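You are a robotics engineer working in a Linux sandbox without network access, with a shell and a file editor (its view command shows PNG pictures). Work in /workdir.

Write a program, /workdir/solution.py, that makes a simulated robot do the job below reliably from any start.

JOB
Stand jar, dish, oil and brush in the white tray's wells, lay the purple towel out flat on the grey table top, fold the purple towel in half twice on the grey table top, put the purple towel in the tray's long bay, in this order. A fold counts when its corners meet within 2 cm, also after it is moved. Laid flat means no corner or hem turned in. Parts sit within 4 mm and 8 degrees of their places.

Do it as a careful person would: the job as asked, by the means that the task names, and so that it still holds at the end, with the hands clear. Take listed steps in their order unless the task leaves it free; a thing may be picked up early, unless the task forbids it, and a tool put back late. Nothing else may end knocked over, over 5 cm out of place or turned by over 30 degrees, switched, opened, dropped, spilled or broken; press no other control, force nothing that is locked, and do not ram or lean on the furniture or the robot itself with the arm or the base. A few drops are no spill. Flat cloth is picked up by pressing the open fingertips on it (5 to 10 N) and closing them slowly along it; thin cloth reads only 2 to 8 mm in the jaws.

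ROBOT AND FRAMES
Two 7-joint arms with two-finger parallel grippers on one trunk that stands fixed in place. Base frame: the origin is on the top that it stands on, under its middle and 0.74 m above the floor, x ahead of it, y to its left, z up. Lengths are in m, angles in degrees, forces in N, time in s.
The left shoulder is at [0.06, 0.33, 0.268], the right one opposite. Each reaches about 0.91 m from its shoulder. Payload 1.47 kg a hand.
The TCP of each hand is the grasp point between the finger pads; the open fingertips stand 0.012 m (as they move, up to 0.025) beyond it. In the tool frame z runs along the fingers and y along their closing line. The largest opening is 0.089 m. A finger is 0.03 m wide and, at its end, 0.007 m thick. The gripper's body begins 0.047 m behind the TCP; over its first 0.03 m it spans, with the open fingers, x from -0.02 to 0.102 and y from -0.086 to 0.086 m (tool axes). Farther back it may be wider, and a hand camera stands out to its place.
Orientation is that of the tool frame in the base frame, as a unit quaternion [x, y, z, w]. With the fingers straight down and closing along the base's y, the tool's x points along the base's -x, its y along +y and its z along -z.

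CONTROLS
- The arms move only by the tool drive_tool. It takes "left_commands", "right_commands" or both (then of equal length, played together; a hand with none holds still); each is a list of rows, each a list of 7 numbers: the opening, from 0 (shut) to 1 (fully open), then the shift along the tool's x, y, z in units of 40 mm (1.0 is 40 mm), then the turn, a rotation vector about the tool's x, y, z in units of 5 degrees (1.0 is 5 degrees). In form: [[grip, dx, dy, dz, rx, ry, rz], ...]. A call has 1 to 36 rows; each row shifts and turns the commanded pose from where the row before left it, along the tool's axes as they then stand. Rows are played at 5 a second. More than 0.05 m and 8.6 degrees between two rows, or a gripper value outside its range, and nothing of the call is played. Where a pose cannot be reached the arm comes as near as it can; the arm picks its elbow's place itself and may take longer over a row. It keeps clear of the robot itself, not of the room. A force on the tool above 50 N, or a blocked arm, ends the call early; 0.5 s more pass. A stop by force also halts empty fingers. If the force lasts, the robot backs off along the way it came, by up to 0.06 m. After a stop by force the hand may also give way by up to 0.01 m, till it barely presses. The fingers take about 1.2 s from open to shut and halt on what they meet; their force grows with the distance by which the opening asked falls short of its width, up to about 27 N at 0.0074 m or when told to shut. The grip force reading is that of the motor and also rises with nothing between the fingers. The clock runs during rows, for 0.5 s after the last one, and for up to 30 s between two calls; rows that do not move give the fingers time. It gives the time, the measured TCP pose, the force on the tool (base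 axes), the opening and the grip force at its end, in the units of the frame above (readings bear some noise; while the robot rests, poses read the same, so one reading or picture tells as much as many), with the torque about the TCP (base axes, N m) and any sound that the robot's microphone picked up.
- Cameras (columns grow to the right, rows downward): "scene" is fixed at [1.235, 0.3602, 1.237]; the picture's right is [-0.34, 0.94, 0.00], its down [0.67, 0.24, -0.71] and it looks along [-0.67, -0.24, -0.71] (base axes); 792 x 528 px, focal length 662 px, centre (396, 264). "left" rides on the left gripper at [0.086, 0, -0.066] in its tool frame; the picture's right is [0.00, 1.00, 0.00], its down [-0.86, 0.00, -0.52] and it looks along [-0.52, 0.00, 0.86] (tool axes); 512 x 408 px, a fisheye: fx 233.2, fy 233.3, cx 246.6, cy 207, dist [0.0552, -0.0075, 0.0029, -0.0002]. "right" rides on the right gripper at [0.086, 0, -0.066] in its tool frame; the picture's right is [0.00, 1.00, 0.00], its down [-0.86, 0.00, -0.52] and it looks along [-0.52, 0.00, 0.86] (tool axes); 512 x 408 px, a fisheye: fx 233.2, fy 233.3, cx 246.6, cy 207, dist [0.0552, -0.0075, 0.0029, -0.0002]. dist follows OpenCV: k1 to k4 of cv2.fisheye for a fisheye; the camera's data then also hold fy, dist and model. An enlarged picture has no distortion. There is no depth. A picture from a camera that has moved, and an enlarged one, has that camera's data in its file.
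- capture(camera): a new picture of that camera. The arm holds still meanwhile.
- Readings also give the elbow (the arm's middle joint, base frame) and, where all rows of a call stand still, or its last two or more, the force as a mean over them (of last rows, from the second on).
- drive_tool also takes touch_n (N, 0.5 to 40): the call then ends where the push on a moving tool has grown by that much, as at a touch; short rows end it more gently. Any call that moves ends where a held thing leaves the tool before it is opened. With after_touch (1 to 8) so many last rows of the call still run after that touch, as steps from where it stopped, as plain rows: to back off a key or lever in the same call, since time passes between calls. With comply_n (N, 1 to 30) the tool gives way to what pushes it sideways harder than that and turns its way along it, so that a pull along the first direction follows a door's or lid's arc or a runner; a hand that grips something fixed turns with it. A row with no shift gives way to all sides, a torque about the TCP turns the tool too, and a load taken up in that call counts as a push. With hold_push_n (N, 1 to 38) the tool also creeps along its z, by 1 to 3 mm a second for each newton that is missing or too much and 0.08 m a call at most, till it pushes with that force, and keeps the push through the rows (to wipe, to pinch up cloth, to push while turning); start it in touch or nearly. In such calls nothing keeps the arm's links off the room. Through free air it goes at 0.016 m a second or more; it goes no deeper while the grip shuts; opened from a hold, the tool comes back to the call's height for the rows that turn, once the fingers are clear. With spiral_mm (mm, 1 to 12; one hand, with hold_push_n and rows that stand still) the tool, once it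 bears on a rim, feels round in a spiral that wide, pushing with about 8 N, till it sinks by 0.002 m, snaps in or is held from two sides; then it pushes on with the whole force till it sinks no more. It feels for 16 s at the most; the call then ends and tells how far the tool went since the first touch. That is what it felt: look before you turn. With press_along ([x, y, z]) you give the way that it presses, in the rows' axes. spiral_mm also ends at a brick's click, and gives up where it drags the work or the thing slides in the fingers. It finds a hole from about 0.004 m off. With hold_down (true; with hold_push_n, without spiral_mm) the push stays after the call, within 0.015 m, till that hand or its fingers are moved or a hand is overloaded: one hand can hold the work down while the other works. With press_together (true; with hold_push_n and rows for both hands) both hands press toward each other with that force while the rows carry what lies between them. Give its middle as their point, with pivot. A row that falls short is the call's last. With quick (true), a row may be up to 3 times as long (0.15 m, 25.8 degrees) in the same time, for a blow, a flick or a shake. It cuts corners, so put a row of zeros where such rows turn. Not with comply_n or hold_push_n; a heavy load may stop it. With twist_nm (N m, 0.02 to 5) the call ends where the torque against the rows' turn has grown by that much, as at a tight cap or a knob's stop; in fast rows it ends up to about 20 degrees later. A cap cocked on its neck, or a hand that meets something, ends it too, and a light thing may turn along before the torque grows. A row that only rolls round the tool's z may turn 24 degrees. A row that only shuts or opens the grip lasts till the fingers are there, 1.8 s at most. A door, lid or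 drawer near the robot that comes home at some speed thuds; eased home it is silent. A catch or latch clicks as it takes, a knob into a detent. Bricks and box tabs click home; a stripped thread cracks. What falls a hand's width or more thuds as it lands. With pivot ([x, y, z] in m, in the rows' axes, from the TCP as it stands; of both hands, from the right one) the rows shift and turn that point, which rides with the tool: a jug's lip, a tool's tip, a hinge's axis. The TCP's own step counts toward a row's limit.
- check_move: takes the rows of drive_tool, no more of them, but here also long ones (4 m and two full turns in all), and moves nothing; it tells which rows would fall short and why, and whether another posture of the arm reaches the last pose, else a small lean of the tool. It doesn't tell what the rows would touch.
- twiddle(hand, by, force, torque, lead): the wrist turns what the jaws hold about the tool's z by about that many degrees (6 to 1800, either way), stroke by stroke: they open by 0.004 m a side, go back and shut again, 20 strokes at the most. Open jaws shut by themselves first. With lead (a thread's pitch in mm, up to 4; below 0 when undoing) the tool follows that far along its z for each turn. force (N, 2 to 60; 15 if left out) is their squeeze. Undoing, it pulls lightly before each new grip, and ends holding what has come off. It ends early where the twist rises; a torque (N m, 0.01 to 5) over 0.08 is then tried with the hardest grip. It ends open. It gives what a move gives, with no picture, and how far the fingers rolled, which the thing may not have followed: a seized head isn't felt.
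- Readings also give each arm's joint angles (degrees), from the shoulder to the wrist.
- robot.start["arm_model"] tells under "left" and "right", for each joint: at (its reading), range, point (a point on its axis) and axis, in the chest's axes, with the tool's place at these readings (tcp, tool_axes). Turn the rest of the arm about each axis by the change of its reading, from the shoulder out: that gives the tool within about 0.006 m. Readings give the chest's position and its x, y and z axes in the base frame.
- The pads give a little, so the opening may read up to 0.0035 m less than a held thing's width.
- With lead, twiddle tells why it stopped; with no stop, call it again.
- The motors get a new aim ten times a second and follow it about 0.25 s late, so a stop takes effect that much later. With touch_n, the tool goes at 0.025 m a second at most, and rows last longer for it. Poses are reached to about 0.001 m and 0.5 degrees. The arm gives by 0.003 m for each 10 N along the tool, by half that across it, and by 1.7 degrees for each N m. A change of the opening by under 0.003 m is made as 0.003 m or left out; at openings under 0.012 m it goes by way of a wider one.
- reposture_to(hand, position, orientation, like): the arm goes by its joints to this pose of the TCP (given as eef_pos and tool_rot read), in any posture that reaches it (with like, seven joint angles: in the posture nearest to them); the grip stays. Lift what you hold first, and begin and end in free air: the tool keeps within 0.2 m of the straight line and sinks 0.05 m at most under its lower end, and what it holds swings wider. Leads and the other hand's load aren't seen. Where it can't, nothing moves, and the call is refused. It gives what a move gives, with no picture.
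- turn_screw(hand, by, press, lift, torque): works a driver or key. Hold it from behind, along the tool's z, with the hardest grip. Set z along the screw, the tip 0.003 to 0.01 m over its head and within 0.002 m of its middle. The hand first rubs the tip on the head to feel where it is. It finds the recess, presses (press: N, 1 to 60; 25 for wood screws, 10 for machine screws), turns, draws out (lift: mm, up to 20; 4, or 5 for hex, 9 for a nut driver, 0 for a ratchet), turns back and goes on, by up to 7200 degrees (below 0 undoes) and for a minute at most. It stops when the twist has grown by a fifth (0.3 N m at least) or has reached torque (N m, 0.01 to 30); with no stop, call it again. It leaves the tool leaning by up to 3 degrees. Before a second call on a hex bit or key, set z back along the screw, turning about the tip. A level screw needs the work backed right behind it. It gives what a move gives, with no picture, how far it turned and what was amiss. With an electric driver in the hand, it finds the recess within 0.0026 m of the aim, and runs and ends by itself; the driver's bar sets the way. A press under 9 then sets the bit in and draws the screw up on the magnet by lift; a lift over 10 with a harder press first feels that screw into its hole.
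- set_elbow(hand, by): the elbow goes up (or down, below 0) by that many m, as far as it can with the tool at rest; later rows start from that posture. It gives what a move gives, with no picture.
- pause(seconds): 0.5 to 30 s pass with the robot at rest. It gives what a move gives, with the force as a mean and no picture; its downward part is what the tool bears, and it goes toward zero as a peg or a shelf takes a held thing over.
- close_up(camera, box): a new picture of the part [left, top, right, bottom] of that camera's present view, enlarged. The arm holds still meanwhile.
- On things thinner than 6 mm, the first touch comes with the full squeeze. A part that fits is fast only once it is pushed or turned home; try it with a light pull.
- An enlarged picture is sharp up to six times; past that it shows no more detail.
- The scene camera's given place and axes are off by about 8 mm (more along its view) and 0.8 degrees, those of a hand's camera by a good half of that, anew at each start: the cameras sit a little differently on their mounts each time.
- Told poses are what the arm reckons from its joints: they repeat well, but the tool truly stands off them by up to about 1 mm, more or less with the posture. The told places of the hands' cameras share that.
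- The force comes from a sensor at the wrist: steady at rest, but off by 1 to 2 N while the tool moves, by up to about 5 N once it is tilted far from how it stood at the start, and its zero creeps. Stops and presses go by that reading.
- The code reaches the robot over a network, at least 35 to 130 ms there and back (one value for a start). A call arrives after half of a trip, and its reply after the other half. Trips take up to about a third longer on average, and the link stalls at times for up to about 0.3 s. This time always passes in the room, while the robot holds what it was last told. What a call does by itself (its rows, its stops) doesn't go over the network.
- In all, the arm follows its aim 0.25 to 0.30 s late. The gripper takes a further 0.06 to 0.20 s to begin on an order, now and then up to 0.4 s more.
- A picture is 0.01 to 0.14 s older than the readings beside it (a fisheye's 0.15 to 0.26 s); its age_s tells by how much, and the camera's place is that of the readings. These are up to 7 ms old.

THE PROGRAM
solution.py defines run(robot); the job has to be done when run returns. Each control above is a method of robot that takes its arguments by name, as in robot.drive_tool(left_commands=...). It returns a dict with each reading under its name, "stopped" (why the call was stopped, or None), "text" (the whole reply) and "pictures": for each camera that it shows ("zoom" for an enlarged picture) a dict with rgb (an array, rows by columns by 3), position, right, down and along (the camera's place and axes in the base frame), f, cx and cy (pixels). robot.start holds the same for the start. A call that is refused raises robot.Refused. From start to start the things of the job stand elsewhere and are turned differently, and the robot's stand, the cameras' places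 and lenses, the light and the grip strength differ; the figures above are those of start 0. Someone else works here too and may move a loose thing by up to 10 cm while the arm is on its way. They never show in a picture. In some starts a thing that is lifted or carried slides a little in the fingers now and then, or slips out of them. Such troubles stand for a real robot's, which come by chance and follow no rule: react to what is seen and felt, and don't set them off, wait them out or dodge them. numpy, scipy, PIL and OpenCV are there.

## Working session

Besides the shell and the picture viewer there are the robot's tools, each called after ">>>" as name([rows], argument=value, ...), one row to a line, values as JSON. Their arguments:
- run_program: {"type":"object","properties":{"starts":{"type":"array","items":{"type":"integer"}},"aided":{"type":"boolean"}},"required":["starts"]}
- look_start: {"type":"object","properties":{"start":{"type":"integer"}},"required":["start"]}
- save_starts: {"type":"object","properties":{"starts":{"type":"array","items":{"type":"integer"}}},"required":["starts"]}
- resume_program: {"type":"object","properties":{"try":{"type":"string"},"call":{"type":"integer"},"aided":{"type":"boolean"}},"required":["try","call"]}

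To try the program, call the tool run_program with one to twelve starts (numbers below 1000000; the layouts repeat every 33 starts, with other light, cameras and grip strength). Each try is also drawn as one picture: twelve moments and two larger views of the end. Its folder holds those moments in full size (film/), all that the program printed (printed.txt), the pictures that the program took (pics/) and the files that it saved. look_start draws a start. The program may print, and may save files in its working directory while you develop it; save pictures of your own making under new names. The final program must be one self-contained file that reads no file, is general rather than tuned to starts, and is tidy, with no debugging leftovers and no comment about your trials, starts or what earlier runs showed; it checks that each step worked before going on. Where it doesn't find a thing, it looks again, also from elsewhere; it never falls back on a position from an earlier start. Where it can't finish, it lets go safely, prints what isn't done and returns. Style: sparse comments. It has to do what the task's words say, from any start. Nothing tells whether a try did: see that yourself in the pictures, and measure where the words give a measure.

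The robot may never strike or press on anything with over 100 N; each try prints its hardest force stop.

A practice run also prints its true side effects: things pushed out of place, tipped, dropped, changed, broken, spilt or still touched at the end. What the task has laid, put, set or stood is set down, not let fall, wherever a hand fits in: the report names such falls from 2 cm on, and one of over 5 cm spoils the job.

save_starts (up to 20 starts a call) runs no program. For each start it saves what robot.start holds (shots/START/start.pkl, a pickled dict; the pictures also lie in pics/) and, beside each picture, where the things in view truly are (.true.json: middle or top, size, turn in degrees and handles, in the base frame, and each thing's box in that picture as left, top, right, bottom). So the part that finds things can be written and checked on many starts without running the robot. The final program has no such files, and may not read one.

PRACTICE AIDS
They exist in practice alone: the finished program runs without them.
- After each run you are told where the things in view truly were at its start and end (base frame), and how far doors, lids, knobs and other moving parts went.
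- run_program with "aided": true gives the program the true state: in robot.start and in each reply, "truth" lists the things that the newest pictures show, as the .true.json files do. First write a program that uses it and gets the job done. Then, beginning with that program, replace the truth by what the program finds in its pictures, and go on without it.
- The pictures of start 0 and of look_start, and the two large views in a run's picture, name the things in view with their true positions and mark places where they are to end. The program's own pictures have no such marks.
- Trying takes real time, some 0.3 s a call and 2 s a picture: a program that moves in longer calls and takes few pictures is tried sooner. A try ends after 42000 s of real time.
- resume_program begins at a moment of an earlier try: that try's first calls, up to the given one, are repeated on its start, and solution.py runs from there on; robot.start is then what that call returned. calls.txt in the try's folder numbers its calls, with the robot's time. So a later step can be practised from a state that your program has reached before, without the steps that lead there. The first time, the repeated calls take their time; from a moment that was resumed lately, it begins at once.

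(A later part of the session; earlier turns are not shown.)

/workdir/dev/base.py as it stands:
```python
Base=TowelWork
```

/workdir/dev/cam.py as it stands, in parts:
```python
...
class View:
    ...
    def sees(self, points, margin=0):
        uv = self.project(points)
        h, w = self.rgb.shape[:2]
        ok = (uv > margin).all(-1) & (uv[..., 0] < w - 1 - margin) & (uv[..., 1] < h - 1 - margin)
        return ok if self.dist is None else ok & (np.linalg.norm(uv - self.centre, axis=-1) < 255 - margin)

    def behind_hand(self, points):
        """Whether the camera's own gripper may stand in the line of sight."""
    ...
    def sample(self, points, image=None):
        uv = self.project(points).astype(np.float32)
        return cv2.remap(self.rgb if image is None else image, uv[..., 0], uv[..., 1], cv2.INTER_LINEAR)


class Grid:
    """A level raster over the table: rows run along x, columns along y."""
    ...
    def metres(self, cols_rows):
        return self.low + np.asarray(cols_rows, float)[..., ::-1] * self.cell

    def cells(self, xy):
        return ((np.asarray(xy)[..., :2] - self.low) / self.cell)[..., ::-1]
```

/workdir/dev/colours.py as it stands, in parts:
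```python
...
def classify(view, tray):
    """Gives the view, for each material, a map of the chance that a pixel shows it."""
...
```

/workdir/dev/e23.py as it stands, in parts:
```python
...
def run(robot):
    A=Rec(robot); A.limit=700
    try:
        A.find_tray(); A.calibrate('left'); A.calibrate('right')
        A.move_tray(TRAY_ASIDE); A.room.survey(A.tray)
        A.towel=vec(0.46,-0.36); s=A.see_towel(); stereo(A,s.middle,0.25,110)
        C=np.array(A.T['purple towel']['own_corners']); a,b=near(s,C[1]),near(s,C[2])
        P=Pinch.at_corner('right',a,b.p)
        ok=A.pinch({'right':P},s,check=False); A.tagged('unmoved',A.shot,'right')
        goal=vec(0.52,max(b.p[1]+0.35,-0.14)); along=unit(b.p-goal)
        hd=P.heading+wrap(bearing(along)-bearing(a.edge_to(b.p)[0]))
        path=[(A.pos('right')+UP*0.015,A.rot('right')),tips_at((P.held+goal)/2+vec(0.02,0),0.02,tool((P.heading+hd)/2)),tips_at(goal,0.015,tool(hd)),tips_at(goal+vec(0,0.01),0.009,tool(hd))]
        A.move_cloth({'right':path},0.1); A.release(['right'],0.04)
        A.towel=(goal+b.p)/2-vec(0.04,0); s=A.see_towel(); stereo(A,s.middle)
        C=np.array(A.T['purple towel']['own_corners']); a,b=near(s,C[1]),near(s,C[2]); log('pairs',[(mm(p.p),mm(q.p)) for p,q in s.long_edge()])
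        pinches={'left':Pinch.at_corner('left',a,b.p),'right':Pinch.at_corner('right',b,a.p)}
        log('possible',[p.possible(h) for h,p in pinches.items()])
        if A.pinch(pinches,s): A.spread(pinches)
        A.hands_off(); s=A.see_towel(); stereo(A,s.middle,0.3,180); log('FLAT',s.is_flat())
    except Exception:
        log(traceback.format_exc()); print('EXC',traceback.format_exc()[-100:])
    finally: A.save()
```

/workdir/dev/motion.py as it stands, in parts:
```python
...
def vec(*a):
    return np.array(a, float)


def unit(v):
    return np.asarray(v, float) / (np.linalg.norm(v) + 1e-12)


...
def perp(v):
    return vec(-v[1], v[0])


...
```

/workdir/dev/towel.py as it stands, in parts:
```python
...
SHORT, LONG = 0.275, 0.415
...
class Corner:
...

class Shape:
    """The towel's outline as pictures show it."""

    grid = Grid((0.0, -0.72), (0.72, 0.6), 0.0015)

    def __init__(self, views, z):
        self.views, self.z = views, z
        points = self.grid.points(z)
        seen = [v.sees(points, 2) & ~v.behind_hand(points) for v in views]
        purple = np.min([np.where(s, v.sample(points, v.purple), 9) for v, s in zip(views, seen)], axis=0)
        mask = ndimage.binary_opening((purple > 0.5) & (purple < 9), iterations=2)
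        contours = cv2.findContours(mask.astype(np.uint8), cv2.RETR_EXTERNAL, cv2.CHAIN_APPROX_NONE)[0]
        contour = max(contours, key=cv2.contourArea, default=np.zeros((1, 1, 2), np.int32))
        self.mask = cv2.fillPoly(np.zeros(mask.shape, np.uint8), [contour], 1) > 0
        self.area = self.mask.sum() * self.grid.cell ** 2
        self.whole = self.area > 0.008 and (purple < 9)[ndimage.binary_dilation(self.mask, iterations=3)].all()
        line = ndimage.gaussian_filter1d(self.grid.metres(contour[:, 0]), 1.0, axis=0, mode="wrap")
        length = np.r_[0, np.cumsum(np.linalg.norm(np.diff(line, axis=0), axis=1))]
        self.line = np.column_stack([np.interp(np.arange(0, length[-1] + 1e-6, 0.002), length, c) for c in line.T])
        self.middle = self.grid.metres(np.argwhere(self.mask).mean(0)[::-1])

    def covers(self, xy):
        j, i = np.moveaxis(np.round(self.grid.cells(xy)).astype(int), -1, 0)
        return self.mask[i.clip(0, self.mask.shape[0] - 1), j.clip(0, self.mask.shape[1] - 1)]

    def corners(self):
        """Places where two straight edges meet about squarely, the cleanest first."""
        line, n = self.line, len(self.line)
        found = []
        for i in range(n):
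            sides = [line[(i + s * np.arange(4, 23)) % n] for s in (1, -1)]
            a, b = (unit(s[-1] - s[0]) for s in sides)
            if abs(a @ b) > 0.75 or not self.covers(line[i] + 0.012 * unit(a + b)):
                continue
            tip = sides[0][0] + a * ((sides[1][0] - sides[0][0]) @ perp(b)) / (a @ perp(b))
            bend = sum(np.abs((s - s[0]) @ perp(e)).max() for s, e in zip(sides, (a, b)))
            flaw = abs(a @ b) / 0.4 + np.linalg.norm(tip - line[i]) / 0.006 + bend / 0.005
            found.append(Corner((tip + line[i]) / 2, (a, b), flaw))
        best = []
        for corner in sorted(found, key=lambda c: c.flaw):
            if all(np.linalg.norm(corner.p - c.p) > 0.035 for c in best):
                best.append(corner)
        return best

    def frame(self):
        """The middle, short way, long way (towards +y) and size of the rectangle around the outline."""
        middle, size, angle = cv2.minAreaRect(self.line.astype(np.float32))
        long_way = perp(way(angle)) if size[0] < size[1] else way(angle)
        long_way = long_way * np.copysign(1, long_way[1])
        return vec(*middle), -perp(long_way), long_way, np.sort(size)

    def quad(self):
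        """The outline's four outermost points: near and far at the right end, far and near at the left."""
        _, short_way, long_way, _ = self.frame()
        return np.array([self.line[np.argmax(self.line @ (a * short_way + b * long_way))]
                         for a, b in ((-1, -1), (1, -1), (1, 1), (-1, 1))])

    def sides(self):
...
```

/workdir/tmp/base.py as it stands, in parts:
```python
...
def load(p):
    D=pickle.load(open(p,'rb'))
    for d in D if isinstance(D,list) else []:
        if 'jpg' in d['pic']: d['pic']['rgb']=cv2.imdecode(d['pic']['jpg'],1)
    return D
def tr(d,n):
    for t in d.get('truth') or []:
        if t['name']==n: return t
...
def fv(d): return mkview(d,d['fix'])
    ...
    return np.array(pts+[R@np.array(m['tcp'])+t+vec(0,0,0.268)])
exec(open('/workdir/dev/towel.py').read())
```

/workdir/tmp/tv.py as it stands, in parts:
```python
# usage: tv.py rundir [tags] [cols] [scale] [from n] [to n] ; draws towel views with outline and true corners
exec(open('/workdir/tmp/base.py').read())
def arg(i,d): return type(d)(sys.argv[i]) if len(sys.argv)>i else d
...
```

View /workdir/tmp/a.jpg

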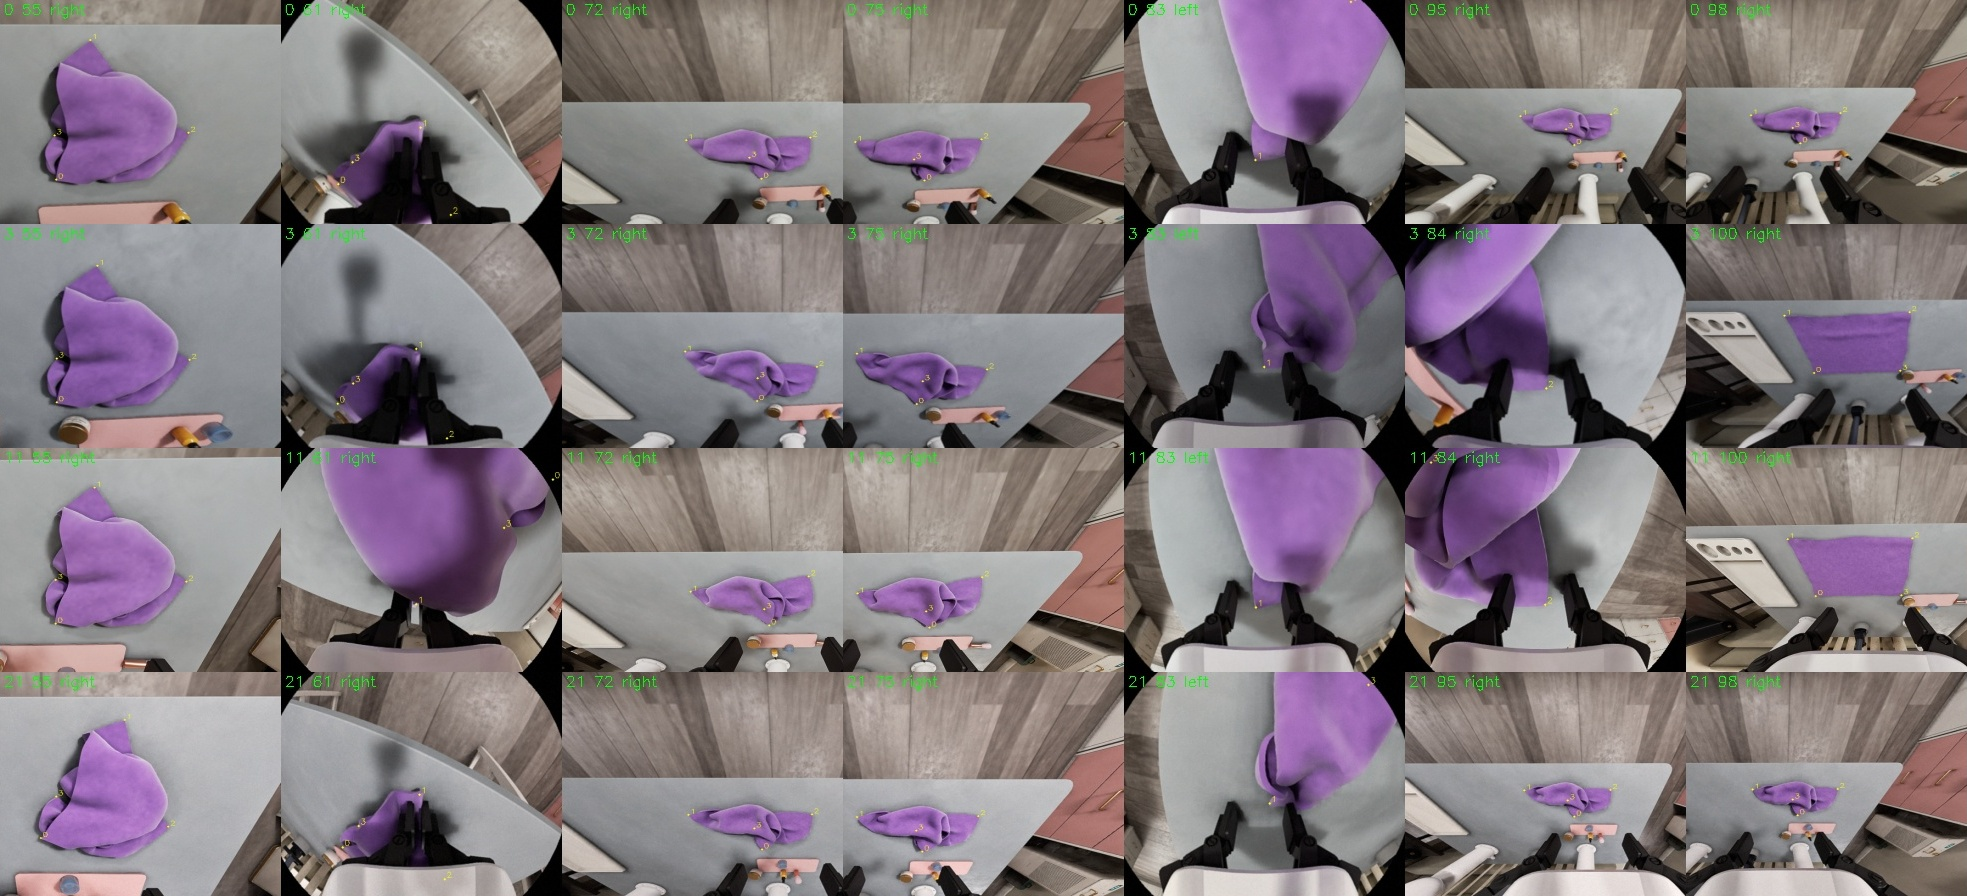

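```bash
cd /workdir && python3 - <<'E'
s=open('dev/towel.py').read()
a=s.index('class Shape:'); b=s.index('    def frame(self):')
s=s[:a]+'''class Shape:
    """The towel's outline as pictures show it."""

    grid = Grid((0.0, -0.72), (0.72, 0.6), 0.001)

    def __init__(self, views, z):
        self.views, self.z = views, z
        points = self.grid.points(z)
        seen = [v.sees(points, 2) & ~v.behind_hand(points) for v in views]
        purple = [s & (v.sample(points, v.purple) > 0.5) for v, s in zip(views, seen)]
        bare = np.any([s & ~p for s, p in zip(seen, purple)], axis=0)
        self.raised = np.any(purple, axis=0) & bare
        mask = ndimage.binary_opening(np.any(purple, axis=0) & ~bare, iterations=2)
        contours = cv2.findContours(mask.astype(np.uint8), cv2.RETR_EXTERNAL, cv2.CHAIN_APPROX_NONE)[0]
        contour = max(contours, key=cv2.contourArea, default=np.zeros((1, 1, 2), np.int32))
        self.mask = cv2.fillPoly(np.zeros(mask.shape, np.uint8), [contour], 1) > 0
        self.cover = self.mask.sum() * self.grid.cell ** 2 / (SHORT * LONG)
        self.whole = self.cover > 0.07 and np.any(seen, axis=0)[ndimage.binary_dilation(self.mask, iterations=4)].all()
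        line = ndimage.gaussian_filter1d(self.grid.metres(contour[:, 0]), 1.0, axis=0, mode="wrap")
        length = np.r_[0, np.cumsum(np.linalg.norm(np.diff(line, axis=0), axis=1))]
        self.line = np.column_stack([np.interp(np.arange(0, length[-1] + 1e-6, 0.002), length, c) for c in line.T])
        self.middle = (self.line.min(0) + self.line.max(0)) / 2
        self.radius = np.linalg.norm(self.line - self.middle, axis=1).max()

    def read(self, layer, xy):
        j, i = np.moveaxis(np.round(self.grid.cells(xy)).astype(int), -1, 0)
        return layer[i.clip(0, layer.shape[0] - 1), j.clip(0, layer.shape[1] - 1)]

    def corners(self):
        """Sharp, square places of the outline that lie on the table, the cleanest first."""
        line, n = self.line, len(self.line)
        parallax = cv2.GaussianBlur(self.raised.astype(np.float32), (0, 0), 0.009 / self.grid.cell)
        found = []
        for i in range(n):
            sides = [line[(i + s * np.arange(3, 24)) % n] for s in (1, -1)]
            a, b = (unit(s[8] - s[0]) for s in sides)
            if abs(a @ b) > 0.75 or not self.read(self.mask, line[i] + 0.01 * unit(a + b)):
                continue
            tip = sides[0][0] + a * ((sides[1][0] - sides[0][0]) @ perp(b)) / (a @ perp(b))
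            runs = [np.sum(np.maximum.accumulate(np.abs((s - s[0]) @ perp(e))) < 0.002) for s, e in zip(sides, (a, b))]
            a, b = (unit(s[max(r - 1, 8)] - s[0]) for s, r in zip(sides, runs))
            flaw = abs(a @ b) / 0.4 + np.linalg.norm(tip - line[i]) / 0.004 + (42 - sum(runs)) / 20
            found.append(Corner((tip + line[i]) / 2, (a, b), flaw + self.read(parallax, line[i]) / 0.1))
        best = []
        for corner in sorted(found, key=lambda c: c.flaw):
            if all(np.linalg.norm(corner.p - c.p) > 0.025 for c in best):
                best.append(corner)
        return best

'''+s[b:]
open('dev/towel.py','w').write(s)
E
cat > tmp/t_shape.py <<'E'
exec(open('/workdir/tmp/base.py').read())
def rep(name,ds):
    t=time.time(); s=Shape([classify(fv(d),vec(0.41,0.42,-90)) for d in ds],0.004); cs=s.corners(); T=tr(ds[-1],'purple towel'); C=np.array(T['own_corners'])
    def lab(c):
        e=np.linalg.norm(C[:,:2]-c.p,axis=1); k=e.argmin(); return '%s%.1f'%('[%d z%d e%d]'%(k,C[k,2]*1000,e[k]*1000) if e[k]<0.012 else 'x',c.flaw)
    print(name,s.whole,'%.2f'%s.cover,*[lab(c) for c in cs[:7]],'%.1fs'%(time.time()-t))
for r in (0,3,11,21):
    D=[d for d in load('/workdir/runs/043_start%d/views.pkl'%r) if d['tag']=='stereo']
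    for i in range(0,len(D)-1,2): rep('%d/%d'%(r,D[i]['n']),D[i:i+2])
E
python3 tmp/t_shape.py
```

```text
0/52 True 0.27 [1 z4 e1]1.0 [2 z3 e0]1.5 x3.8 x3.9 [3 z7 e3]4.2 x4.4 x4.5 0.8s
0/72 True 0.32 [2 z3 e2]1.4 [1 z3 e1]1.9 x3.6 x4.3 x4.6 0.6s
0/95 True 0.31 [2 z3 e2]1.2 [1 z3 e2]1.8 x2.7 x3.5 0.7s
3/52 True 0.27 [1 z4 e2]0.8 [2 z3 e1]1.2 x3.5 [3 z7 e4]3.9 x4.0 x4.1 x4.6 0.7s
3/72 True 0.37 [2 z3 e2]1.0 [1 z3 e2]1.7 [0 z13 e5]1.7 x3.2 x3.4 x3.6 0.7s
3/100 True 0.99 [1 z8 e3]1.0 [3 z3 e2]1.2 [0 z3 e2]1.8 [2 z3 e2]1.8 0.7s
11/52 True 0.26 [1 z4 e1]0.8 [2 z3 e2]1.7 x3.7 [3 z7 e5]3.7 x3.7 x4.0 x4.5 0.7s
11/72 True 0.35 [2 z3 e2]1.3 [1 z8 e1]2.0 x3.5 x3.7 [0 z24 e8]4.0 x4.1 x4.1 0.7s
11/100 True 0.98 [0 z3 e4]1.4 [1 z6 e3]1.5 [2 z3 e3]1.6 [3 z3 e8]1.7 0.7s
21/52 True 0.26 [1 z4 e2]1.0 [2 z3 e0]1.1 x3.4 [3 z7 e3]3.4 x3.5 x3.5 x4.5 0.7s
21/72 True 0.32 [2 z3 e1]1.5 [1 z26 e6]4.2 x4.5 x4.7 0.6s
21/95 True 0.32 [2 z3 e2]1.2 [1 z13 e6]2.1 [0 z34 e11]3.6 0.7s
```

```bash
cd /workdir; ls; ls dev tmp; wc -l dev/*.py; cat dev/b.sh
```

```text
dev
pics
runs
shots
solution.py
start0
tmp
dev:
b.sh
base.py
cam.py
colours.py
dbg.py
dbg0.py
e1.py
e10.py
e11.py
e12.py
e13.py
e14.py
e15.py
e16.py
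e17.py
e18.py
e19.py
e2.py
e20.py
e21.py
e22.py
e23.py
e3.py
e4.py
e5.py
e6.py
e7.py
e8.py
e9.py
ecur.py
ex.sh
grips.py
job1.py
job2.py
job3.py
lib0.py
mk.sh
motion.py
rec.py
things.py
towel.py
tray.py

tmp:
a.jpg
base.py
fitcol.py
fits.pkl
label.py
labels.pkl
m0.jpg
m1.jpg
m2.jpg
montage.py
show.py
space.py
t1.py
t2.py
t3.py
t4.py
t_cls.py
t_items.py
t_over.py
t_plan.py
t_shape.py
tv.py
     1 dev/base.py
    94 dev/cam.py
    48 dev/colours.py
   344 dev/dbg.py
     3 dev/dbg0.py
    17 dev/e1.py
    25 dev/e10.py
    14 dev/e11.py
    26 dev/e12.py
    25 dev/e13.py
     5 dev/e14.py
    19 dev/e15.py
    22 dev/e16.py
     5 dev/e17.py
    14 dev/e18.py
    31 dev/e19.py
    29 dev/e2.py
    23 dev/e20.py
    32 dev/e21.py
    24 dev/e22.py
    25 dev/e23.py
    20 dev/e3.py
    25 dev/e4.py
     9 dev/e5.py
    14 dev/e6.py
    23 dev/e7.py
    20 dev/e8.py
    24 dev/e9.py
    11 dev/ecur.py
   168 dev/grips.py
   128 dev/job1.py
   200 dev/job2.py
   239 dev/job3.py
    58 dev/lib0.py
   245 dev/motion.py
    73 dev/rec.py
   151 dev/things.py
   145 dev/towel.py
   119 dev/tray.py
  2498 total
#!/bin/bash
cd /workdir/dev; ./mk.sh dev/motion.py dev/cam.py dev/tray.py dev/colours.py dev/things.py dev/grips.py dev/towel.py dev/job1.py dev/job2.py dev/job3.py "$@"
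```

```bash
cd /workdir; cat dev/motion.py dev/cam.py
```

```text
import numpy as np
import cv2
from scipy import ndimage
from scipy.optimize import least_squares
from scipy.spatial.transform import Rotation

HANDS = ("left", "right")
SHOULDER = {"left": np.array([0.06, 0.33]), "right": np.array([0.06, -0.33])}
FULL_OPEN = 0.0887
ELBOW_BACK = -0.115  # a screen stands right behind the table
UP = np.array([0.0, 0.0, 1.0])


class Failed(Exception):
    pass


# ---------------------------------------------------------------- geometry

def vec(*a):
    return np.array(a, float)


def unit(v):
    return np.asarray(v, float) / (np.linalg.norm(v) + 1e-12)


def at(xy, z):
    return vec(xy[0], xy[1], z)


def bearing(v):
    return float(np.degrees(np.arctan2(v[1], v[0])))


def way(deg):
    return vec(np.cos(np.radians(deg)), np.sin(np.radians(deg)))


def wrap(deg):
    return (deg + 180.0) % 360.0 - 180.0


def perp(v):
    return vec(-v[1], v[0])


def turn(rotvec):
    return Rotation.from_rotvec(rotvec).as_matrix()


def tool(heading, lean=0.0, toward=0.0):
    """Fingers down with the camera side at `heading`, then the tips swung by `lean` to `toward`."""
    c, s = way(heading)
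    upright = np.array([[c, s, 0], [s, -c, 0], [0, 0, -1.0]])
    return turn(np.radians(lean) * at(-perp(way(toward)), 0)) @ upright


def split(R):
    """The heading and the swing (a level rotation vector) that make up a tool orientation."""
    axis = np.cross(-UP, R[:, 2])
    swing = unit(axis) * np.arctan2(np.linalg.norm(axis), -R[2, 2])
    return bearing((turn(-swing) @ R)[:, 0]), swing


def tip_reach(width):
    """How far the fingertips stand beyond the TCP at this opening."""
    return float(np.interp(width, [0, 0.013, 0.026, 0.04, 0.062, 0.075, 0.089],
                           [0.0245, 0.0251, 0.025, 0.0241, 0.0205, 0.017, 0.0123]))


# ---------------------------------------------------------------- arms

def plain_posture(hand, p, R):
    """The joint angles that reach a pose with the elbow upright, and how many degrees they have to spare."""
    z = R[:, 2]
    head = p - 0.247 * z - at(SHOULDER[hand], 0.268)
    upper, fore = 0.2977, 0.3512
    crank = unit(at(head, 0) - z * (at(head, 0) @ z))
    for _ in range(6):
        wrist = head - 0.076 * crank
        out = at(unit(wrist[:2]), 0)
        reach = np.linalg.norm(wrist)
        span = np.clip(reach, 0.06, 0.648)
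        rise = np.arctan2(wrist @ out, wrist[2]) - np.arccos((upper ** 2 + span ** 2 - fore ** 2) / (2 * upper * span))
        j2 = np.degrees(rise) - 10.2
        j4 = 202.9 - np.degrees(np.arccos((upper ** 2 + fore ** 2 - span ** 2) / (2 * upper * fore)))
        c, s = way(180 - j2 - j4)
        forearm, under = s * out - c * UP, -c * out - s * UP
        change = unit(forearm - z * (forearm @ z)) - crank
        crank = unit(crank + 0.75 * change)
    side = 1 if hand == "right" else -1
    j5 = side * np.degrees(np.arctan2(z @ np.cross(UP, out), z @ under))
    j6 = np.degrees(np.arccos(np.clip(forearm @ z, -1, 1)))
    j7 = side * np.degrees(np.arctan2(np.cross(crank, R[:, 0]) @ z, crank @ R[:, 0]))
    elbow_x = SHOULDER[hand][0] + upper * np.sin(rise) * out[0]
    spare = min(177 - j4, j6 - 12, 150 - j6, 110 - abs(j5), 170 - abs(j7),
                (0.635 - reach) * 400, (elbow_x - ELBOW_BACK) * 400, 40 - 1000 * np.linalg.norm(change))
    return [float(x) for x in (side * bearing(out), j2, 0, j4, j5, j6, j7)], spare


def in_reach(hand, p, R):
    return plain_posture(hand, p, R)[1] > 0


def other_hand(hand):
    return HANDS[hand == "left"]


def nearer_hand(xy):
    return "left" if xy[1] > 0.05 else "right"


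def radial(hand, xy):
    return bearing(np.asarray(xy)[:2] - SHOULDER[hand])


def handy(hand, xy, z):
    """The nearest place to this one that the upright tool reaches with ease."""
    d = np.asarray(xy)[:2] - SHOULDER[hand]
    return at(SHOULDER[hand] + unit(d) * np.clip(np.linalg.norm(d), 0.29, 0.70 - 0.28 * max(z - 0.05, 0)), z)


def between(hand, a, b):
    """Poses on the line from a to b, and their whole turn; it takes the way round that the last joint allows."""
    (p0, R0), (p1, R1) = a, b
    (h0, s0), (h1, s1) = split(R0), split(R1)
    az0, az1 = radial(hand, p0), radial(hand, p1)
    sweep = wrap(h1 - h0) if abs(wrap(h1 - h0)) < 20 else wrap(az1 - az0) + wrap(h1 - az1) - wrap(h0 - az0)
    angle = abs(sweep) + np.degrees(np.linalg.norm(s1 - s0))
    return (lambda t: (p0 + t * (p1 - p0), turn(s0 + t * (s1 - s0)) @ tool(h0 + t * sweep))), angle


def arc(hand, a, b, bulge=0.0):
    """Poses from a to b that go round the shoulder rather than past it."""
    line = between(hand, a, b)[0]
    r0, r1 = (np.linalg.norm(p[:2] - SHOULDER[hand]) for p, _ in (a, b))
    az0, az1 = radial(hand, a[0]), radial(hand, b[0])
    poses = []
    for t in np.linspace(0, 1, 13)[1:]:
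        p, R = line(t)
        r = r0 + t * (r1 - r0) + bulge * np.sin(np.pi * t ** 0.7)
        poses.append((at(SHOULDER[hand] + r * way(az0 + t * wrap(az1 - az0)), p[2]), R))
    return poses


def best_arc(hand, a, b):
    """The arc that suits the arm best, and the degrees that it has to spare."""
    arcs = [arc(hand, a, b, bulge) for bulge in (0, 0.05, 0.1, 0.16)]
    spares = [min(6, *(plain_posture(hand, p + UP * 0.08, R)[1] for p, R in poses)) for poses in arcs]
    return arcs[int(np.argmax(spares))], max(spares)


class Arms:
    def __init__(self, robot):
        self.robot = robot
        self.state = dict(robot.start)
        self.opening = {h: min(robot.start[h + "_grip_width"], FULL_OPEN) for h in HANDS}

    def call(self, name, **args):
        reply = getattr(self.robot, name)(**args)
        self.state.update({k: v for k, v in reply.items() if k != "pictures"})
        return reply

    def pos(self, hand):
        return np.array(self.state[hand + "_eef_pos"], float)

    def rot(self, hand):
        return Rotation.from_quat(self.state[hand + "_tool_rot"]).as_matrix()

    def width(self, hand):
        return self.state[hand + "_grip_width"]

    def force(self, hand):
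        return np.array(self.state[hand + "_wrist_force"], float)

    def rows(self, paths, speed, spin=7.5):
        """paths: hand -> waypoints (position, orientation[, opening]), the same number for each hand."""
        pose = {h: (self.pos(h), self.rot(h)) for h in paths}
        opening = dict(self.opening)
        rows = {h: [] for h in paths}
        for k in range(len(next(iter(paths.values())))):
            legs, n = {}, 1
            for h in paths:
                p, R = paths[h][k][:2]
                legs[h], angle = between(h, pose[h], (np.asarray(p, float), R))
                n = max(n, int(np.ceil(np.linalg.norm(p - pose[h][0]) / (speed / 5) - 0.05)),
                        int(np.ceil(angle / spin)))
            for h in paths:
                first = opening[h]
                opening[h] = paths[h][k][2] if len(paths[h][k]) > 2 else first
                for i in range(1, n + 1):
                    (p0, R0), (p, R) = pose[h], legs[h](i / n)
                    grip = np.clip((first + (opening[h] - first) * i / n) / FULL_OPEN, 0, 1)
                    spun = Rotation.from_matrix(R0.T @ R).as_rotvec(degrees=True)
                    rows[h].append([float(x) for x in (grip, *(R0.T @ (p - p0) / 0.04), *(spun / 5))])
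                    pose[h] = (p, R)
        return rows

    def play(self, rows, **options):
        """Plays the rows; returns why they were stopped, or None."""
        n = len(next(iter(rows.values())))
        for i in range(0, n, 36):
            reply = self.call("drive_tool", **{h + "_commands": r[i:i + 36] for h, r in rows.items()}, **options)
            for h, r in rows.items():
                self.opening[h] = r[i:i + 36][-1][0] * FULL_OPEN
            if reply["stopped"]:
                return reply["stopped"]
        return None

    def follow(self, paths, speed=0.22, **options):
        return self.play(self.rows(paths, speed), **options)

    def go(self, hand, p, R=None, opening=None, speed=0.22, **options):
        point = (p, self.rot(hand) if R is None else R) + (() if opening is None else (opening,))
        return self.follow({hand: [point]}, speed, **options)

    def fingers(self, openings, steps=1, rest=0, **options):
        rows = {}
        for h, w in openings.items():
            ramp = list(np.linspace(self.opening[h], w, steps + 1)[1:]) + [w] * rest
            rows[h] = [[float(np.clip(x / FULL_OPEN, 0, 1))] + [0.0] * 6 for x in ramp]
        return self.play(rows, **options)

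    def settle(self, hand, p, R):
        """Goes to a pose in free air by the joints, into the plain elbow-up posture."""
        quat = Rotation.from_matrix(R).as_quat()
        self.call("reposture_to", hand=hand, position=[float(x) for x in p],
                  orientation=[float(x) for x in quat], like=plain_posture(hand, p, R)[0])

    def travel(self, hand, p, R, opening=None, clear=0.2):
        """Rises above what stands on the table, crosses over and comes down to a pose."""
        here = self.pos(hand)
        if here[2] < clear - 0.02:
            self.go(hand, at(here, clear), speed=0.18)
        over = at(p, max(p[2], clear))
        self.settle(hand, over, R)
        if over[2] > p[2] or (opening is not None and abs(opening - self.opening[hand]) > 0.003):
            self.go(hand, p, R, opening)
        self.confirm(hand, p, R)

    def confirm(self, hand, p, R, within=0.006):
        off = Rotation.from_matrix(self.rot(hand).T @ R).magnitude()
        if np.linalg.norm(self.pos(hand) - p) > within or off > np.radians(4):
            raise Failed(f"the {hand} hand did not reach its place")


# ---------------------------------------------------------------- cameras

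CAMERA = vec(0.086, 0.0, -0.066)


class View:
    """A picture with its camera; `fix` (turn, shift in the camera's axes) corrects the told mounting."""

    def __init__(self, pic, fix=np.zeros(6), hand=None):
        self.hand = hand
        self.cache = {}
        self.rgb = np.asarray(pic["rgb"])
        self.f = vec(pic["f"], pic.get("fy", pic["f"]))
        self.centre = vec(pic["cx"], pic["cy"]) - 0.5
        self.dist = np.asarray(pic["dist"], float) if pic.get("model") == "fisheye" else None
        u, _, vt = np.linalg.svd(np.array([pic["right"], pic["down"], pic["along"]], float).T)
        self.told = (u @ vt, np.array(pic["position"], float))
        self.mount(fix)

    def mount(self, fix):
        self.fix = np.array(fix)
        self.axes = self.told[0] @ turn(fix[:3])
        self.origin = self.told[1] + self.told[0] @ fix[3:]

    def _bend(self, t):
        return t * (1 + sum(k * t ** (2 * i + 2) for i, k in enumerate(self.dist)))

    def project(self, points):
        c = (np.asarray(points, float) - self.origin) @ self.axes
        if self.dist is None:
            flat = c[..., :2] / np.maximum(c[..., 2:], 1e-4)
        else:
            r = np.linalg.norm(c[..., :2], axis=-1, keepdims=True) + 1e-12
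            flat = c[..., :2] / r * self._bend(np.minimum(np.arctan2(r, c[..., 2:]), 1.6))
        return flat * self.f + self.centre

    def rays(self, pixels):
        flat = (np.asarray(pixels, float) - self.centre) / self.f
        if self.dist is None:
            c = np.concatenate([flat, np.ones_like(flat[..., :1])], -1)
        else:
            r = np.linalg.norm(flat, axis=-1, keepdims=True) + 1e-12
            table = np.linspace(0, 1.6, 400)
            t = np.interp(r, self._bend(table), table)
            c = np.concatenate([flat / r * np.sin(t), np.cos(t)], -1)
        return c / np.linalg.norm(c, axis=-1, keepdims=True) @ self.axes.T

    def on_plane(self, pixels, z):
        d = self.rays(pixels)
        return self.origin + d * (z - self.origin[2]) / np.minimum(d[..., 2:], -1e-3)

    def sees(self, points, margin=0):
        uv = self.project(points)
        h, w = self.rgb.shape[:2]
        ok = (uv > margin).all(-1) & (uv[..., 0] < w - 1 - margin) & (uv[..., 1] < h - 1 - margin)
        return ok if self.dist is None else ok & (np.linalg.norm(uv - self.centre, axis=-1) < 255 - margin)

    def behind_hand(self, points):
        """Whether the camera's own gripper may stand in the line of sight."""
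        if self.hand is None:
            return np.zeros(np.shape(points)[:-1], bool)
        R, width = self.hand
        d = (np.asarray(points) - self.origin) @ R
        x, y = (CAMERA[k] + d[..., k] / np.maximum(d[..., 2], 1e-4) * (tip_reach(width) - CAMERA[2]) for k in (0, 1))
        return (x < -0.07) | ((x < 0.023) & (np.abs(y) > width / 2 - 0.006))

    def light(self):
        if "light" not in self.cache:
            self.cache["light"] = np.log(self.rgb.astype(np.float32).mean(2) + 30)
        return self.cache["light"]

    def sample(self, points, image=None):
        uv = self.project(points).astype(np.float32)
        return cv2.remap(self.rgb if image is None else image, uv[..., 0], uv[..., 1], cv2.INTER_LINEAR)


class Grid:
    """A level raster over the table: rows run along x, columns along y."""

    def __init__(self, low, high, cell):
        self.low, self.cell = vec(*low[:2]), cell
        self.shape = tuple(np.ceil((vec(*high[:2]) - self.low) / cell).astype(int))

    def points(self, z):
        i, j = np.indices(self.shape)
        return np.dstack([self.low[0] + i * self.cell, self.low[1] + j * self.cell, np.full(self.shape, z)])

    def metres(self, cols_rows):
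        return self.low + np.asarray(cols_rows, float)[..., ::-1] * self.cell

    def cells(self, xy):
        return ((np.asarray(xy)[..., :2] - self.low) / self.cell)[..., ::-1]
```

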